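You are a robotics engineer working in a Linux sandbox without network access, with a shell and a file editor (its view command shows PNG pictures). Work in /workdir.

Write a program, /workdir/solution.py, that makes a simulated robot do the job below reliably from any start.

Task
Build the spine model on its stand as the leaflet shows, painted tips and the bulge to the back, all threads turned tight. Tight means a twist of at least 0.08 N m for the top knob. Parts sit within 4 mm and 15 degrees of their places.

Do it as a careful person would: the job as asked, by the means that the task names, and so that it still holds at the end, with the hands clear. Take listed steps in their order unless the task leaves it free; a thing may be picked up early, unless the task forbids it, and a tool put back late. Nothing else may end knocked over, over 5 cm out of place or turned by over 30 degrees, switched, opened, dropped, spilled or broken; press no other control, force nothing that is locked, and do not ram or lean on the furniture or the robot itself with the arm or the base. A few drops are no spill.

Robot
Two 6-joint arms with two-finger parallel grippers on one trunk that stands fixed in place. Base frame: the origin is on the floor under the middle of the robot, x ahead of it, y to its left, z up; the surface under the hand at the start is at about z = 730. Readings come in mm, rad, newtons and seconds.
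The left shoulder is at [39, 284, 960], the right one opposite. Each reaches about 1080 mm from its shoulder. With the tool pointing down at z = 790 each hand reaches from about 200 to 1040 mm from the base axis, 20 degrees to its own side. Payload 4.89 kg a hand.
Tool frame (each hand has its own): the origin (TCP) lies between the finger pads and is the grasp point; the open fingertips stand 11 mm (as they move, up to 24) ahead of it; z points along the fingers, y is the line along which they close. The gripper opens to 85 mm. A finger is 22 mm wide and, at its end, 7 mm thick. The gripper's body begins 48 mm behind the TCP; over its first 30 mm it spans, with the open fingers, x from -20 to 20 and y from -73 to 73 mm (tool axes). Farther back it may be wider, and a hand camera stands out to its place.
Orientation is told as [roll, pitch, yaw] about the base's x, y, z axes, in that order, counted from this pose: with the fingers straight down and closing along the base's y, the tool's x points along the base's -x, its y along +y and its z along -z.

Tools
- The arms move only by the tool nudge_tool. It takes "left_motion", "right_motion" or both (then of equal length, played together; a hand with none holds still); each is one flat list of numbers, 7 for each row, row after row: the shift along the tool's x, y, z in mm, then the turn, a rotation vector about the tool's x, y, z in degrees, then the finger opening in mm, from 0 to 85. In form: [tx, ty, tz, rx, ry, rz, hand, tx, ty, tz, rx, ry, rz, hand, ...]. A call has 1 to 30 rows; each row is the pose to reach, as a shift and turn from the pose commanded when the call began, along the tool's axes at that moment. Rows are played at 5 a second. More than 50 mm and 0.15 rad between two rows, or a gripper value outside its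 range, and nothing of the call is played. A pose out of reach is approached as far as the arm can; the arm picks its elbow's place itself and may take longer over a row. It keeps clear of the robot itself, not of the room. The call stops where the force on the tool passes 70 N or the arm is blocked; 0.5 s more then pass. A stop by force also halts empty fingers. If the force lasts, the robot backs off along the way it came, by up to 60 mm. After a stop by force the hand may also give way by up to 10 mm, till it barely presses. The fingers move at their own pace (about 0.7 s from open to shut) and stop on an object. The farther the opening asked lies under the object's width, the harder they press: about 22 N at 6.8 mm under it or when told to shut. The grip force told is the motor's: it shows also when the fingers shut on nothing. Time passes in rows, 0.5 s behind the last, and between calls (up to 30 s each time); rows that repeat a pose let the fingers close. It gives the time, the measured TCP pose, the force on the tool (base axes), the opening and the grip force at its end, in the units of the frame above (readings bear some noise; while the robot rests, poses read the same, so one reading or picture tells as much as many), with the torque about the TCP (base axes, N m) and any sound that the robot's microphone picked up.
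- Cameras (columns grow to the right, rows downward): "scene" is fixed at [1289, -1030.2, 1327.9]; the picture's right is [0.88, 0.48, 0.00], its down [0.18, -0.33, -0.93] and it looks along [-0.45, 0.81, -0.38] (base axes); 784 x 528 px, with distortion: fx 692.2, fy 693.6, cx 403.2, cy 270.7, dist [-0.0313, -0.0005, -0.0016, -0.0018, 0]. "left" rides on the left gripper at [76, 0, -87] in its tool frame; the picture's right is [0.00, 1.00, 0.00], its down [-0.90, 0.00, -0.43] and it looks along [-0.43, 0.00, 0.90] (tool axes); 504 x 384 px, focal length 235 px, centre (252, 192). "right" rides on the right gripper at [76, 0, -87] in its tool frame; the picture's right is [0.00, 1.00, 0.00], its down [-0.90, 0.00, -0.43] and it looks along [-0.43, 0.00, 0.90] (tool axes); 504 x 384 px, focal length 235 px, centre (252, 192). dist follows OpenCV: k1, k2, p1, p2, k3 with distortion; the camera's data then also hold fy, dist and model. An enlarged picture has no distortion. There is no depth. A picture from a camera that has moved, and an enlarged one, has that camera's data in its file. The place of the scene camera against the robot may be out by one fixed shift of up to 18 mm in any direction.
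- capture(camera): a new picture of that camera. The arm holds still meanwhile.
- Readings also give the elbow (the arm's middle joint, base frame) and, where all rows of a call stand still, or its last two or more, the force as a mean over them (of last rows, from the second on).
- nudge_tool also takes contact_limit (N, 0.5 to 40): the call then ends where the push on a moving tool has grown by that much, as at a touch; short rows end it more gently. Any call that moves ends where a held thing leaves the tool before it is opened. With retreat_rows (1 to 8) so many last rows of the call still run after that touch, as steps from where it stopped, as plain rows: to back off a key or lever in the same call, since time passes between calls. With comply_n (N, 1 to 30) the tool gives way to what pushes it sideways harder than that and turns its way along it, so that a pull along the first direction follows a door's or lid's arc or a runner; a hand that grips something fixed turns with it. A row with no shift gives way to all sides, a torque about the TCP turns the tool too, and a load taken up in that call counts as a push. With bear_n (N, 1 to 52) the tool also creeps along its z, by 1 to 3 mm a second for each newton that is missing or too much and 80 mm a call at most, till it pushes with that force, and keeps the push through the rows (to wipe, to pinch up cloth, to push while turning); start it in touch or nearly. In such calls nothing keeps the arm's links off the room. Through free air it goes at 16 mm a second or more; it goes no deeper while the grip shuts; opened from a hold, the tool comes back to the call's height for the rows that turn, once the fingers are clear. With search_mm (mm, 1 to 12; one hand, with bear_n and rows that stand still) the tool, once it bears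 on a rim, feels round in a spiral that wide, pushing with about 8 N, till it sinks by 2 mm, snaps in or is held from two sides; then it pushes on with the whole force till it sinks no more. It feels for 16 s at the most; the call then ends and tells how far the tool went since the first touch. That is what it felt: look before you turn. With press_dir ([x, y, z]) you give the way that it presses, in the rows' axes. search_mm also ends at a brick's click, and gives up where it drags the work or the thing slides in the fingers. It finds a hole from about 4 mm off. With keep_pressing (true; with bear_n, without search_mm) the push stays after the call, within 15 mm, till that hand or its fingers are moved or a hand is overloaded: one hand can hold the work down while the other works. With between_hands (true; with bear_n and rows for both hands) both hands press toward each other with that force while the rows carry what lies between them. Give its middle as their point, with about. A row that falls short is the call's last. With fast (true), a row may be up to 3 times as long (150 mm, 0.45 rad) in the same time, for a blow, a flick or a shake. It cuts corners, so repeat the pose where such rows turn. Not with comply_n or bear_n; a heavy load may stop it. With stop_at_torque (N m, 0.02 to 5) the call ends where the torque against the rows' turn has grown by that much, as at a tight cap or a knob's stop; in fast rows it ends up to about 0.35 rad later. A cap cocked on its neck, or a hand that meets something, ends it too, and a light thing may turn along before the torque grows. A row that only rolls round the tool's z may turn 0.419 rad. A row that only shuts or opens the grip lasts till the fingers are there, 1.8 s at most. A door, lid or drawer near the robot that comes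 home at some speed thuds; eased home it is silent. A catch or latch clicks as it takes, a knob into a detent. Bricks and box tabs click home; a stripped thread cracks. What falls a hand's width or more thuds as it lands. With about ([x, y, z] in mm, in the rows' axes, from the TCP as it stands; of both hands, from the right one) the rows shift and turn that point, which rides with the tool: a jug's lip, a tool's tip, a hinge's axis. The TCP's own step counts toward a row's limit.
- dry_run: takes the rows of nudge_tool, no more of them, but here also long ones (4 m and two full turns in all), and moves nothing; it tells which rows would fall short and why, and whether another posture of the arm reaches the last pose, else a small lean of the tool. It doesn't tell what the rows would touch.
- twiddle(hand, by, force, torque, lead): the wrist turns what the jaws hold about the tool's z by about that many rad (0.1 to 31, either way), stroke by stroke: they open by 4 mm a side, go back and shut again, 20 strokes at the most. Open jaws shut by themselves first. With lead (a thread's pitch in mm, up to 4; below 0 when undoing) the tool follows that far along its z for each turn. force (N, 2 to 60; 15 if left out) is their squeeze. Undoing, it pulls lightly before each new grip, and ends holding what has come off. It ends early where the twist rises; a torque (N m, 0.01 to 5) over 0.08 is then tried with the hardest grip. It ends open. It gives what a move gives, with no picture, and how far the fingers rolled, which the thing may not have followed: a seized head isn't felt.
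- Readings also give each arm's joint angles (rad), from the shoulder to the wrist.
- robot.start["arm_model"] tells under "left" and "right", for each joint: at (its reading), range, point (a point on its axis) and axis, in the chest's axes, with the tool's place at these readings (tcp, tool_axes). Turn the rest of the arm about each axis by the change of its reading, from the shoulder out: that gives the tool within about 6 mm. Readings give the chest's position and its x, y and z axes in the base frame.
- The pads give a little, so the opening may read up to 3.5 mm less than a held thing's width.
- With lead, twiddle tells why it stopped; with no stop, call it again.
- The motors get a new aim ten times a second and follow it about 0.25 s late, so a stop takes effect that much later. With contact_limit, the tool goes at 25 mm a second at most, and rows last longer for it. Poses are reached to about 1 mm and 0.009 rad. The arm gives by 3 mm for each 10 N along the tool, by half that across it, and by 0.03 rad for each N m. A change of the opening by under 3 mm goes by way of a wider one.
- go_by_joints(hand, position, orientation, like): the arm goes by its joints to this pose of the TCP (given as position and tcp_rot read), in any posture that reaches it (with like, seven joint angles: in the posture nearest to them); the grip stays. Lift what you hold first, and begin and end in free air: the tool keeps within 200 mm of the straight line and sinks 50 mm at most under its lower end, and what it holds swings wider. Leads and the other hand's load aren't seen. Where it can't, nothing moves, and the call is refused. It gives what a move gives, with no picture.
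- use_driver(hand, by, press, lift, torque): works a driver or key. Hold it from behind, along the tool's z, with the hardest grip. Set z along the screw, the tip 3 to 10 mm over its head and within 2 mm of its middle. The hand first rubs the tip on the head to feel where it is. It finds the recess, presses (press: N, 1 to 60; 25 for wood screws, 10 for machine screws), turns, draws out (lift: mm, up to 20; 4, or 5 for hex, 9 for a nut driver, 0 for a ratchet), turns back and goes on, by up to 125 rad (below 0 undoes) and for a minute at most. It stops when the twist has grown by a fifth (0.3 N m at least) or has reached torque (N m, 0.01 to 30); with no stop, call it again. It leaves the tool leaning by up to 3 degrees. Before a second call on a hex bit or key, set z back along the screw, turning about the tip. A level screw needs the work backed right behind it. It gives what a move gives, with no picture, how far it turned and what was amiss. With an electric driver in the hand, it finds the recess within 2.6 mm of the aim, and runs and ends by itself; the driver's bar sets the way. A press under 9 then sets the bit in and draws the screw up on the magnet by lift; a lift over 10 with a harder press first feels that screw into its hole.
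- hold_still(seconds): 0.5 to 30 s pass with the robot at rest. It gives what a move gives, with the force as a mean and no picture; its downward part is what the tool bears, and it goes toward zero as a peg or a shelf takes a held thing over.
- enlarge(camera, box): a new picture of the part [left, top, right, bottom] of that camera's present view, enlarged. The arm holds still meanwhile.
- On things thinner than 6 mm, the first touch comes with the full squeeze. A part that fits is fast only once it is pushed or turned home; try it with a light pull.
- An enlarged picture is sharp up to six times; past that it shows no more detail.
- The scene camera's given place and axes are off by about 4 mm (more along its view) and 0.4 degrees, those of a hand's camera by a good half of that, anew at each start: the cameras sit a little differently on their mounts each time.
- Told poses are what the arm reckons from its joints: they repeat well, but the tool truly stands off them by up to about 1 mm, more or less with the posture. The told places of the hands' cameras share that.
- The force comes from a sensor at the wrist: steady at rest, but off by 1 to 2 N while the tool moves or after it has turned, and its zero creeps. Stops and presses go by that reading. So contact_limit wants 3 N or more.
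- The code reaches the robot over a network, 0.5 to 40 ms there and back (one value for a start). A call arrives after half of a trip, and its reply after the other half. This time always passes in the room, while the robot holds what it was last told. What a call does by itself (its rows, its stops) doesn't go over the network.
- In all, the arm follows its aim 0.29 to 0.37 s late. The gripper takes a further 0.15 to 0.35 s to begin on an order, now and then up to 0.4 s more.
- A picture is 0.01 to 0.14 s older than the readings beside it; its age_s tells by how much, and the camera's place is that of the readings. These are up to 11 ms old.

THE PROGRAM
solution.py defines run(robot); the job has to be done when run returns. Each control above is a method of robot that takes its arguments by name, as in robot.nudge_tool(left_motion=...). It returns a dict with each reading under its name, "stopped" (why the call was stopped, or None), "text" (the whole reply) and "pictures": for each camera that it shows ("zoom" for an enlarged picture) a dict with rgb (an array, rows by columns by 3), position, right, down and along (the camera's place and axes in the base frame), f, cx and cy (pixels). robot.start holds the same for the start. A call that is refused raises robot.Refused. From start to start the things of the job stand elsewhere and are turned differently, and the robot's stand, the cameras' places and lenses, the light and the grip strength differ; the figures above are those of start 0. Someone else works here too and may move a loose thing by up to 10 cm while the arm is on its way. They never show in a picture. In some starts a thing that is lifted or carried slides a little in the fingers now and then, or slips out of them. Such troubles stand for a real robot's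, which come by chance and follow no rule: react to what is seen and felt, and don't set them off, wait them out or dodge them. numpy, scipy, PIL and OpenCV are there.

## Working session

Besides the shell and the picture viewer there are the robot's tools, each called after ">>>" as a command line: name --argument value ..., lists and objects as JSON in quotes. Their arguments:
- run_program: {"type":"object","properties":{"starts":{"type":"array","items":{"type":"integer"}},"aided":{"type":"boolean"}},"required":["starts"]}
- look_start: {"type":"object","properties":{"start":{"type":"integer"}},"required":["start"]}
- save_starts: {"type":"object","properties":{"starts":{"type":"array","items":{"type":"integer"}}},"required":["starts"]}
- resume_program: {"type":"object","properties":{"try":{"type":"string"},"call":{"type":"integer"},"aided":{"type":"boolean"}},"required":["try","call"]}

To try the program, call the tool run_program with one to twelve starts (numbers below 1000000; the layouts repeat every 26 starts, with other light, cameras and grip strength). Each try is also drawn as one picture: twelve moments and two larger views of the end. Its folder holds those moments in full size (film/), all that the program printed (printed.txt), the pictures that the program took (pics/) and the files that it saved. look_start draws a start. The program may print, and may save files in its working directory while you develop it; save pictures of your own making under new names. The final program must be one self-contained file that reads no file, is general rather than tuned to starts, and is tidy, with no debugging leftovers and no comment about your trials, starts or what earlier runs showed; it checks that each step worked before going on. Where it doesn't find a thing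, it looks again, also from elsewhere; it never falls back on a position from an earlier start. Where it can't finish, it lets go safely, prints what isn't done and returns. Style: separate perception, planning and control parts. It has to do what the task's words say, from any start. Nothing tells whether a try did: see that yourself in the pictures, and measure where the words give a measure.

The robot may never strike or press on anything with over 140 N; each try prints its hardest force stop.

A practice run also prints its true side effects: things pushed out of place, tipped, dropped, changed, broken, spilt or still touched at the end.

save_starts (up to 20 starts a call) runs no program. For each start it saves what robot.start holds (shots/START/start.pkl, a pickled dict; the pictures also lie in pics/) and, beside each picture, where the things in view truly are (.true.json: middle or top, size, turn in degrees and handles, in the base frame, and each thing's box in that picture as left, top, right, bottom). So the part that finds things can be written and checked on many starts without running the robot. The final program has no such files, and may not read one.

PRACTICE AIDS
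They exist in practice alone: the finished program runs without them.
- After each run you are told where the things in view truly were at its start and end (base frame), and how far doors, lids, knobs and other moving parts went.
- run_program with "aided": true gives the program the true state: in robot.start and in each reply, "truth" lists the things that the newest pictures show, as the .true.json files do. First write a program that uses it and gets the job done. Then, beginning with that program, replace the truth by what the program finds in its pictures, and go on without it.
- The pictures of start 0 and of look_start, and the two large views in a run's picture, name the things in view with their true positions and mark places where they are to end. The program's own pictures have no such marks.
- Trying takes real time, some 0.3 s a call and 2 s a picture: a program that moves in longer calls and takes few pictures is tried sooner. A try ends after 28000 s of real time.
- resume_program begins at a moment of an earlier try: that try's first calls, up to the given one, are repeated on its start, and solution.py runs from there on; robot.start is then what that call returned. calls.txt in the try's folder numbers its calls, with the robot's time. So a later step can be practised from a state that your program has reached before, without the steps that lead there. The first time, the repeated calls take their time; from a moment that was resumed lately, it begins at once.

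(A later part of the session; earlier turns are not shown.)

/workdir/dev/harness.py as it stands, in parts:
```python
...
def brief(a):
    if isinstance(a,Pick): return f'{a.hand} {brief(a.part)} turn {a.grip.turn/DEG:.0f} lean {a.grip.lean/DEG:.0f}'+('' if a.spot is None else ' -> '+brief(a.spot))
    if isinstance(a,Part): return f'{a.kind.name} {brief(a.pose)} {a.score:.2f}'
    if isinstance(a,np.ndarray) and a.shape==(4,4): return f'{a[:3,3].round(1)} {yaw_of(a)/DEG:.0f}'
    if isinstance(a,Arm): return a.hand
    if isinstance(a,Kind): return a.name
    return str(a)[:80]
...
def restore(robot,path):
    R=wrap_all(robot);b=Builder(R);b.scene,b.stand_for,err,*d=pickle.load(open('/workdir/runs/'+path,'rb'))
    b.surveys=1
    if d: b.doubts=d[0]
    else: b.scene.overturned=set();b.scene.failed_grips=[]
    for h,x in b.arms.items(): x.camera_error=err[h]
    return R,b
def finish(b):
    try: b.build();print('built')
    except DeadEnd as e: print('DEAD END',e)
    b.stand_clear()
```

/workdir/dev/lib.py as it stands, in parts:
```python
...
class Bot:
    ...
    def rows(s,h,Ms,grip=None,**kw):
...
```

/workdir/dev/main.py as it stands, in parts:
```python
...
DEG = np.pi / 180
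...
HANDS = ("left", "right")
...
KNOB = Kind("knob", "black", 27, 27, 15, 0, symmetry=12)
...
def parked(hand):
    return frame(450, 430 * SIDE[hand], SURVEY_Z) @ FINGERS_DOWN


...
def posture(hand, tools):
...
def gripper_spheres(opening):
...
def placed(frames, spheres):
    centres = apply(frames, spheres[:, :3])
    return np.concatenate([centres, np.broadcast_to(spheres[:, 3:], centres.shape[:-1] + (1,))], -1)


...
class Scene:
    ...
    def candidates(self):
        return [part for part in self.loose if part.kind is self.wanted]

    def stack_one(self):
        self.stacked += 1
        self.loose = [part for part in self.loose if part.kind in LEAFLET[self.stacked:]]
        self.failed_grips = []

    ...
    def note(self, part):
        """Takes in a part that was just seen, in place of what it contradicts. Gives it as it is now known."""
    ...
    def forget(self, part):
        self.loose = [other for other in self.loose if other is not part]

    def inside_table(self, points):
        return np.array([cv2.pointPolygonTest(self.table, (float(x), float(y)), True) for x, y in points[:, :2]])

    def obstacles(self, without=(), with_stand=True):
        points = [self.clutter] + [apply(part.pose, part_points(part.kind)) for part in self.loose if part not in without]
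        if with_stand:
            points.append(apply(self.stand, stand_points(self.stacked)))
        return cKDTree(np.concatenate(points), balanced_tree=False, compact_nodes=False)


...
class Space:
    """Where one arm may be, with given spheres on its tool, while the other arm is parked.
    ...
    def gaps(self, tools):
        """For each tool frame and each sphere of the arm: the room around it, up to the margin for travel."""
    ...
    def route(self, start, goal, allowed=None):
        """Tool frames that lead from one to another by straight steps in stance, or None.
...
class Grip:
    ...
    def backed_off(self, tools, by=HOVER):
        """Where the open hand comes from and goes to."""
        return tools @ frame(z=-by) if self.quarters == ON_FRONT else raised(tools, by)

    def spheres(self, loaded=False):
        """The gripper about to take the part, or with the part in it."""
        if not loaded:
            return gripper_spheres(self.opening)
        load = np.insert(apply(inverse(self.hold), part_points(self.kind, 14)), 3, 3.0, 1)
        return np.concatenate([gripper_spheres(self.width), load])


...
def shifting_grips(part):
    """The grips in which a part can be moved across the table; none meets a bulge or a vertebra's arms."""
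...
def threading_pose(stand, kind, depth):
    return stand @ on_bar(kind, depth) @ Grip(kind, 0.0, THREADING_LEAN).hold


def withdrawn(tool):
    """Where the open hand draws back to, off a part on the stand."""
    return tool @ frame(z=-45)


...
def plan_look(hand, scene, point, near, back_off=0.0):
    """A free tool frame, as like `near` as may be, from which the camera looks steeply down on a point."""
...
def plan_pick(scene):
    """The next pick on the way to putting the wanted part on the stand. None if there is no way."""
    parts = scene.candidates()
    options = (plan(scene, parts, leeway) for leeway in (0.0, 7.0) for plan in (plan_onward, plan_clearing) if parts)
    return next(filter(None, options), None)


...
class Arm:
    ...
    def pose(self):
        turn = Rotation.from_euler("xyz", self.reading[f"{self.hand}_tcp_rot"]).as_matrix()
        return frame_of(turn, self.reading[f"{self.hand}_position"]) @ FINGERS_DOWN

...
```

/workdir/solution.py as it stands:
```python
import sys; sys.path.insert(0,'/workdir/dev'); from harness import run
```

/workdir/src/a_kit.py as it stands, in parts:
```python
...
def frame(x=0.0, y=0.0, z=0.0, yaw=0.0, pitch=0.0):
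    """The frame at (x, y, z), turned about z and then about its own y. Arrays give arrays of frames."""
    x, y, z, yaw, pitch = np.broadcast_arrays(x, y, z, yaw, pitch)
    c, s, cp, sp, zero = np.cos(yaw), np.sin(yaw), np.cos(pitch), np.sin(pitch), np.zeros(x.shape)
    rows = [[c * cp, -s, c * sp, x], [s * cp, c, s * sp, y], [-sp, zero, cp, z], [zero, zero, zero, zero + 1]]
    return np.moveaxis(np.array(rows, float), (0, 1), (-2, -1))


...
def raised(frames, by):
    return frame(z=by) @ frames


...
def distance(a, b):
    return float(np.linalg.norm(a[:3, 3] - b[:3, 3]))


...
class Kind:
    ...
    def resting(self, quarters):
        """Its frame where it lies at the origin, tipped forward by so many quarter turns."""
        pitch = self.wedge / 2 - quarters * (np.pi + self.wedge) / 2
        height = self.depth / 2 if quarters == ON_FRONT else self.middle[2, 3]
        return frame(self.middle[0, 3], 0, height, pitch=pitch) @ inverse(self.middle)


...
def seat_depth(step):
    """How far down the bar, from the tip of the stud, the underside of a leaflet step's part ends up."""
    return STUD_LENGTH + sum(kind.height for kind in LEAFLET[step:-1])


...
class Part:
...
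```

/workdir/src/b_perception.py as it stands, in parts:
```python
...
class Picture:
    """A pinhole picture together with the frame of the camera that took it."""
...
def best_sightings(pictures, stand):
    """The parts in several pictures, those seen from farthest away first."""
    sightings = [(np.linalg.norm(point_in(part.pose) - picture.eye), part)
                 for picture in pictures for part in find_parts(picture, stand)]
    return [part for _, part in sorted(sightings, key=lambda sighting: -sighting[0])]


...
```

```bash
cd /workdir && cat > dev/x_mess.py <<'E'
import sys; sys.path.insert(0,'/workdir/dev')
from harness import *
def run(robot):
    R,b=restore(robot,'015_start2/state88.pkl');sc=b.scene;sc.loose=[]
    out,pics,truth=pickle.load(open('/workdir/runs/016_start2/drops.pkl','rb'))
    for p in best_sightings([Picture(*x) for x in pics],sc.stand): sc.note(p)
    finish(b)
E
echo "import sys; sys.path.insert(0,'/workdir/dev'); from x_mess import run" > solution.py
cat > dev/t_plan.py <<'E'
import sys; sys.path.insert(0,'/workdir/dev')
from harness import *
def dry(sc,n=16):
    cur={h:parked(h) for h in HANDS};log=[]
    def go(h,t,sph,car=False):
        for o in HANDS:
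            if o!=h and distance(cur[o],parked(o))>1: go(o,parked(o),gripper_spheres(60))
        t0=time.time();r=Space(h,sc.obstacles(),sph).route(cur[h],t,lambda p:sc.inside_table(p)>(50 if car else -150));cur[h]=t
        log.append('NOROUTE' if r is None else f'{len(r)-2}'+(f'({time.time()-t0:.0f}s)' if time.time()-t0>1.5 else ''))
    tries=0
    while sc.stacked<n:
        k=sc.wanted;t0=time.time();parts=sc.candidates();pk=plan_pick(sc);tp=time.time()-t0;log.clear();tries+=1
        if pk is None or tries>8:
            print('NO PICK',k.name,[p.pose[:2,3] for p in parts],f'{tp:.1f}s');parts and sc.forget(parts[0]);sc.stack_one();tries=0;continue
        v=plan_look(pk.hand,sc,pk.part.centre,pk.tool)
        go(pk.hand,v,gripper_spheres(85));go(pk.hand,pk.grip.backed_off(pk.tool),pk.grip.spheres());sc.forget(pk.part);cur[pk.hand]=raised(pk.tool,50)
        if pk.spot is not None:
            go(pk.hand,raised(pk.spot@pk.grip.hold,45),pk.grip.spheres(True),True);p=Part(pk.part.kind,pk.spot)
            if p.quarters!=2: sc.overturned.discard(p.kind)
            sc.note(p);cur[pk.hand]=pk.grip.backed_off(pk.spot@pk.grip.hold)
        elif k is KNOB: sc.stack_one()
        else: go(pk.hand,threading_pose(sc.stand,k,-22),pk.grip.spheres(True),True);cur[pk.hand]=withdrawn(threading_pose(sc.stand,k,seat_depth(sc.stacked)));sc.stack_one();tries=0
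        print(pk.part.kind.name[:4],pk.hand[0],round(pk.grip.turn/DEG),round(pk.grip.lean/DEG),*(['LEEWAY'] if pk.leeway else []),*([] if pk.spot is None else [f'SHIFT q{pk.part.quarters}>{p.quarters} {distance(pk.spot,pk.part.pose):.0f}']),f'{tp:.1f}s',*log,end=' | ')
    print()
def why(sc,p,grips=None,n=6):
    ob=sc.obstacles(without=(p,));rows=[];print(brief(p))
    for h in HANDS:
        for g in grips or shifting_grips(p):
            t=raised(p.pose@g.hold,np.linspace(0,45,4));sp=Space(h,ob,g.spheres());G=sp.gaps(t);i=np.unravel_index(G.argmin(),G.shape)
            S=np.concatenate([posture(h,t).spheres,placed(t,sp.tool_spheres)],1)[i]
            rows.append((G.min(),h,round(g.turn/DEG),round(g.lean/DEG),'slack',posture(h,t).slack.min().round(),'sph',int(i[1]),S.round(),ob.data[ob.query(S[:3])[1]].round()))
    for r in sorted(rows,key=lambda r:-r[0])[:n]: print('  ',round(r[0],1),*r[1:])
def load(path):
    sc=pickle.load(open('/workdir/runs/'+path,'rb'))[0]
    if 'overturned' not in vars(sc): sc.overturned=set();sc.failed_grips=[]
    return sc
if __name__=='__main__':
    if sys.argv[1]=='mess':
        sc=load('015_start2/state88.pkl');sc.loose=[];sc.overturned={L4,L3,L1}
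        out,pics,truth=pickle.load(open('/workdir/runs/016_start2/drops.pkl','rb'))
        for p in best_sightings([Picture(*x) for x in pics],sc.stand): sc.note(p)
        sc.note(Part(L5,frame(658,103,730,-90*DEG)@L5.resting(1)));print([brief(p) for p in sc.loose])
        dry(sc)
    else:
        for s in sys.argv[1:]: print('==',s);dry(load(s))
E
python3 dev/t_plan.py mess; python3 dev/t_plan.py 015_start13/state88.pkl 015_start14/state88.pkl
```

```text
['grey disc [886.2  -1.1 730. ] 56 0.57', 'pink disc [876.3 -41.2 730. ] 58 0.53', 'blue disc [682.2 -41.9 730. ] 36 0.65', 'blue disc [673.  -83.5 730. ] 14 0.56', 'L2 (green tip) [686.5 157.3 730. ] -146 0.62', 'L3 (yellow tip) [617.3 -86.3 757. ] 57 0.63', 'blue disc [828.8 -76.4 730. ] 71 0.52', 'grey disc [839.7 126.1 730. ] 81 0.53', 'L1 (teal tip) [825.   91.8 755. ] 171 0.71', 'T11 (purple tip) [550.7  68.4 730. ] -99 0.62', 'L4 (orange tip) [556.2 135.6 756.9] -109 0.63', 'blue disc [783.9 -81.2 730. ] 84 0.54', 'grey disc [ 723.6 -149.6  730. ] 28 0.53', 'L5 (red tip) [658.   88.6 747.5] -90 0.00']
blue r 270 0 SHIFT q0>0 81 2.4s 0 0 0 | blue r 0 40 0.4s 0 0 1 | L2 ( l 180 -15 SHIFT q0>0 71 0.7s 0 0 0 1 | L5 ( l 180 -45 SHIFT q1>0 287 0.2s 0 0 1 | L5 ( l 0 40 0.1s 0 0 1 | pink r 0 40 0.1s 1 0 0 1 | L4 ( l 180 45 SHIFT q2>1 52 0.2s 0 0 0 0 | L4 ( l 0 45 SHIFT q1>0 24 0.3s 1 1 0 | L4 ( r 0 40 0.1s 0 0 0 1 | blue l 270 15 SHIFT q0>0 210 1.8s 0 0 0 1 | blue l 0 40 0.3s 0 0 1 | L3 ( l 0 -45 SHIFT q2>1 240 0.2s 0 0 0 | L3 ( l 180 -45 SHIFT q1>0 75 0.2s 1 0 0 | L3 ( l 0 40 0.1s 0 0 1 | blue r 240 0 SHIFT q0>0 82 1.3s 0 0 0 1 | blue r 0 40 0.2s 0 0 1 | L2 ( l 0 40 0.1s 0 0 0 1 | blue r 0 40 LEEWAY 2.5s 1 0 0 1 | NO PICK L1 (teal tip) [array([825.03,  91.75])] 2.6s
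grey l 0 40 0.3s 0 1 1 1 | NO PICK T12 (blue tip) [] 0.0s
grey l 270 0 SHIFT q0>0 130 1.5s 2 0 0 | grey r 0 40 0.3s 0 1 0 2 | T11  l 0 40 0.1s 0 0 0 1 | grey r 0 30 SHIFT q0>0 48 0.7s 0 1 0 0 | grey r 0 40 0.1s 0 0 1 | NO PICK knob [] 0.0s

== 015_start13/state88.pkl
blue r 0 40 0.6s 0 0 1 | L5 ( r 180 0 SHIFT q0>0 29 1.0s 0 0 0 | L5 ( r 0 40 0.1s 0 0 2 | pink r 0 40 0.2s 1 0 1 | L4 ( r 0 40 0.2s 0 0 1 | blue r 0 40 0.4s 0 0 1 | L3 ( r 0 40 0.2s 0 0 1 | blue r 0 40 0.3s 0 0 1 | L2 ( r 0 40 0.2s 1 0 1 | blue r 180 40 0.2s 1 0 1 | L1 ( r 0 40 0.2s 1 0 1 | grey r 270 0 SHIFT q0>0 150 2.5s 0 0 0 | grey r 0 40 0.3s 0 0 1 | T12  r 0 40 0.1s 0 0 1 | grey r 180 15 SHIFT q0>0 66 1.2s 1 0 0 | grey r 180 40 0.2s 0 0 1 | T11  r 0 40 0.1s 1 0 1 | grey r 270 40 SHIFT q0>0 112 0.7s 1 0 0 | grey r 0 40 0.1s 1 1 1 | knob r 30 20 0.2s 1 0 | 
== 015_start14/state88.pkl
blue r 0 40 0.4s 0 0 1 | L5 ( r 180 0 SHIFT q0>0 33 0.7s 0 0 0 | L5 ( l 0 40 0.1s 0 0 0 1 | pink r 0 40 0.1s 1 1 1 1 | L4 ( l 180 0 SHIFT q0>0 129 0.7s 0 0 0 0 | L4 ( l 0 40 0.1s 0 0 1 | blue r 0 40 0.3s 1 0 0 1 | L3 ( l 0 40 0.2s 0 1 2 1 | blue l 270 0 SHIFT q0>0 143 1.9s 1 0 0 | blue l 0 40 0.2s 0 0 1 | L2 ( l 0 40 0.1s 0 0 1 | blue l 180 0 SHIFT q0>0 25 0.9s 2 0 0 | blue r 0 40 0.1s 0 1 1 2 | L1 ( r 0 40 0.1s 1 0 2 | grey r 0 40 0.4s 1 0 1 | T12  l 180 0 SHIFT q0>0 90 0.6s 0 0 0 0 | T12  l 0 40 0.1s 0 0 1 | grey l 180 40 0.2s 1 0 2 | T11  l 0 40 0.1s 1 0 1 | grey l 270 0 SHIFT q0>0 123 0.8s 1 0 0 | grey l 0 40 0.1s 0 1 2 | knob l 90 0 0.2s 1 0 | 
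```

```bash
cd /workdir && ls && wc -l src/*.py dev/*.py && cat solution.py && cat dev/build.sh && cat src/a_kit.py
```

```text
dev
pics
runs
shots
solution.py
src
src_v1
start0
view
   214 src/a_kit.py
   524 src/b_perception.py
   543 src/c_planning.py
   296 src/d_control.py
   340 src/e_task.py
     8 dev/ed.py
    60 dev/exp_mech.py
    56 dev/fit.py
    58 dev/harness.py
   118 dev/lib.py
  1917 dev/main.py
    15 dev/mont.py
    38 dev/stereo.py
    20 dev/t_drop.py
    13 dev/t_front.py
    10 dev/t_hand.py
     9 dev/t_hand2.py
    11 dev/t_hand3.py
     8 dev/t_hand4.py
    17 dev/t_label.py
    19 dev/t_map.py
    42 dev/t_parts.py
    29 dev/t_perc.py
    45 dev/t_plan.py
    24 dev/t_stat.py
     3 dev/t_x.py
    37 dev/x_drop.py
    17 dev/x_look.py
     7 dev/x_mess.py
  4498 total
import sys; sys.path.insert(0,'/workdir/dev'); from x_mess import run
#!/bin/bash
# joins src/*.py into dev/main.py
cd /workdir && cat src/*.py > dev/main.py && python3 -m py_compile dev/main.py
"""Builds the spine model on its stand.

Both hand cameras survey the table. Each part is then gripped from its front with the hand leaning
back, so that the bar passes in front of the gripper, is guided down the bar to its seat and let go.
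A part that cannot be gripped that way where it lies is first moved, by either hand, to a free spot.
Last, the knob is screwed down.

Units are mm, rad, N and N m. A frame is a 4 x 4 matrix. The frame of a part has its origin in the
middle of the underside, x to the back and z up. A stance is a tool pose with a level closing line:
[x, y, z, heading, lean], the fingers pointing toward `heading`, `lean` away from straight down.
"""
import contextlib
import itertools
from dataclasses import dataclass, field, replace

import cv2
import numpy as np
from scipy.sparse.csgraph import dijkstra
from scipy.spatial import cKDTree
from scipy.spatial.transform import Rotation

# ======================================================================================================
# Geometry
# ======================================================================================================

DEG = np.pi / 180
TABLE_Z = 730.0
HANDS = ("left", "right")
SIDE = {"left": 1, "right": -1}
FINGERS_DOWN = np.diag([-1.0, 1.0, -1.0, 1.0])


def frame(x=0.0, y=0.0, z=0.0, yaw=0.0, pitch=0.0):
    """The frame at (x, y, z), turned about z and then about its own y. Arrays give arrays of frames."""
    x, y, z, yaw, pitch = np.broadcast_arrays(x, y, z, yaw, pitch)
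    c, s, cp, sp, zero = np.cos(yaw), np.sin(yaw), np.cos(pitch), np.sin(pitch), np.zeros(x.shape)
    rows = [[c * cp, -s, c * sp, x], [s * cp, c, s * sp, y], [-sp, zero, cp, z], [zero, zero, zero, zero + 1]]
    return np.moveaxis(np.array(rows, float), (0, 1), (-2, -1))


def frame_of(axes, position):
    result = np.eye(4)
    result[:3, :3], result[:3, 3] = axes, position
    return result


def apply(frames, points):
    """Points (n x 3) given in a frame, or in each of several, as seen from outside."""
    return np.asarray(points, float) @ np.swapaxes(frames[..., :3, :3], -1, -2) + frames[..., None, :3, 3]


def point_in(one_frame, x=0.0, y=0.0, z=0.0):
    return apply(one_frame, [[x, y, z]])[0]


def inverse(frames):
    return np.linalg.inv(frames)


def unit(vectors):
    vectors = np.asarray(vectors, float)
    return vectors / np.maximum(np.linalg.norm(vectors, axis=-1, keepdims=True), 1e-12)


def wrap(angle):
    return (angle + np.pi) % (2 * np.pi) - np.pi


def yaw_of(frames):
    return np.arctan2(-frames[..., 0, 1], frames[..., 1, 1])


def tool_frame(stances):
    x, y, z, heading, lean = np.moveaxis(np.asarray(stances, float), -1, 0)
    return frame(x, y, z, heading, -lean) @ FINGERS_DOWN


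def stance_of(tools):
    lean = np.arctan2(-tools[..., 2, 0], -tools[..., 2, 2])
    return np.stack([tools[..., 0, 3], tools[..., 1, 3], tools[..., 2, 3], yaw_of(tools), lean], -1)


def raised(frames, by):
    return frame(z=by) @ frames


def turn_between(a, b):
    """The rotation vector, in the axes of frame a, that turns a into b."""
    return Rotation.from_matrix(a[:3, :3].T @ b[:3, :3]).as_rotvec()


def blend(a, b, share):
    turn = Rotation.from_rotvec(turn_between(a, b) * share).as_matrix()
    return frame_of(a[:3, :3] @ turn, a[:3, 3] + share * (b[:3, 3] - a[:3, 3]))


def distance(a, b):
    return float(np.linalg.norm(a[:3, 3] - b[:3, 3]))


# ======================================================================================================
# The kit
# ======================================================================================================

UPRIGHT, ON_FRONT, UPSIDE_DOWN = range(3)   # the ways a vertebra can lie, a quarter turn apart


@dataclass(frozen=True)
class Kind:
    name: str
    finish: str             # the colour of its top face
    depth: float            # of the round body, front to back
    width: float
    height: float
    rim: float              # by how much the top face stands back from the outline
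    symmetry: int = 1       # how many turns about z leave it as it was
    wedge: float = 0.0      # by how much the top face slopes to the back
    tip_hue: float = None   # of a vertebra's painted tip
    span: float = 0.0       # across a vertebra's arms

    @property
    def is_vertebra(self):
        return self.tip_hue is not None

    @property
    def middle(self):
        """The frame halfway along the slot, with z along it."""
        return frame(pitch=self.wedge / 2) @ frame(z=self.height / 2)

    @property
    def top(self):
        return self.middle @ frame(z=self.height / 2, pitch=self.wedge / 2)

    def resting(self, quarters):
        """Its frame where it lies at the origin, tipped forward by so many quarter turns."""
        pitch = self.wedge / 2 - quarters * (np.pi + self.wedge) / 2
        height = self.depth / 2 if quarters == ON_FRONT else self.middle[2, 3]
        return frame(self.middle[0, 3], 0, height, pitch=pitch) @ inverse(self.middle)


BLUE_DISC = Kind("blue disc", "blue", 32, 45, 10, 1.55, symmetry=2)
PINK_DISC = Kind("pink disc", "pink", 32, 45, 10, 1.55)
GREY_DISC = Kind("grey disc", "grey", 28, 37, 8, 1.3, symmetry=2)
KNOB = Kind("knob", "black", 27, 27, 15, 0, symmetry=12)
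L5 = Kind("L5 (red tip)", "bone", 35, 50, 27, 0.6, wedge=8 * DEG, tip_hue=0 * DEG, span=84)
L4 = Kind("L4 (orange tip)", "bone", 35, 48, 27, 0.6, wedge=7 * DEG, tip_hue=21 * DEG, span=80)
L3 = Kind("L3 (yellow tip)", "bone", 34, 46, 27, 0.6, wedge=6 * DEG, tip_hue=47 * DEG, span=86)
L2 = Kind("L2 (green tip)", "bone", 33, 44, 26, 0.6, wedge=4 * DEG, tip_hue=125 * DEG, span=76)
L1 = Kind("L1 (teal tip)", "bone", 32, 42, 25, 0.6, wedge=-1 * DEG, tip_hue=180 * DEG, span=70)
T12 = Kind("T12 (blue tip)", "bone", 30, 40, 23, 0.6, wedge=-4 * DEG, tip_hue=222 * DEG, span=52)
T11 = Kind("T11 (purple tip)", "bone", 29, 38, 21, 0.6, wedge=-4 * DEG, tip_hue=270 * DEG, span=52)
VERTEBRAE = (L5, L4, L3, L2, L1, T12, T11)
LEAFLET = (BLUE_DISC, L5, PINK_DISC, L4, BLUE_DISC, L3, BLUE_DISC, L2, BLUE_DISC, L1,
           GREY_DISC, T12, GREY_DISC, T11, GREY_DISC, KNOB)

SLOT = (3.0, 6.3)           # half sizes
SLOT_CHAMFER = 1.3
TIP_AT = (52.0, 0.0, 11.0)  # the middle of a vertebra's painted tip
KNOB_BOSS = 4.0             # the height of the narrow boss on which the knob stands
BAR = (2.25, 5.5)           # half sizes
STUD_RADIUS = 2.3
STUD_LENGTH = 12.0
THREAD_PITCH = 1.0
STAND_HEIGHT = 344.0        # the stand's frame lies at the tip of its stud, with x to the back
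BASE = (80.0, 75.0)         # half sizes
BASE_Z = TABLE_Z + 14.5
BASE_TOP = frame(x=3.0, z=BASE_Z - TABLE_Z - STAND_HEIGHT)
NAME_PLATE = (10.2, 45.2)   # half sizes
NAME_PLATE_AT = BASE_TOP @ frame(x=-59.0)
SACRUM = ((0, -260, 20, 50), (0, -266, 22, 57), (4, -273, 21, 56), (16, -279, 18, 42), (28, -285, 15, 37),
          (37, -293, 14, 30), (45, -302, 13, 22), (50, -312, 10, 14))    # level sections: x, z and half sizes


def seat_depth(step):
    """How far down the bar, from the tip of the stud, the underside of a leaflet step's part ends up."""
    return STUD_LENGTH + sum(kind.height for kind in LEAFLET[step:-1])


def bar_frame(depth):
    """The bar's cross-section at a depth, in the stand's frame. It bends as the wedges of the stack do."""
    section, reached = frame(z=-min(depth, STUD_LENGTH)), STUD_LENGTH
    for kind in LEAFLET[-2::-1]:
        length = np.clip(depth - reached, 0, kind.height)
        half_bend = frame(pitch=-kind.wedge * length / kind.height / 2)
        section = section @ half_bend @ frame(z=-length) @ half_bend
        reached += kind.height
    return section @ frame(z=-max(depth - reached, 0))


def on_bar(kind, depth):
    """The frame of a part whose underside is at a depth on the bar (above it, if that is negative)."""
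    return bar_frame(depth - kind.height / 2) @ inverse(kind.middle)


@dataclass(eq=False)
class Part:
    kind: Kind
    pose: np.ndarray
    score: float = 0.0      # how well the pictures bear it out

    @property
    def quarters(self):
        return round(np.arccos(np.clip(self.pose[2, 2], -1, 1)) / (np.pi / 2))

    @property
    def centre(self):
        return point_in(self.pose, 20 if self.kind.is_vertebra else 0, 0, 10)

    def turned_over(self):
        """The same vertebra, with the face that was taken for its top as its underside."""
        lying = self.kind.resting(UPSIDE_DOWN)
        return Part(self.kind, self.pose @ frame(self.kind.top[0, 3] + lying[0, 3], yaw=np.pi) @ lying, self.score)
```

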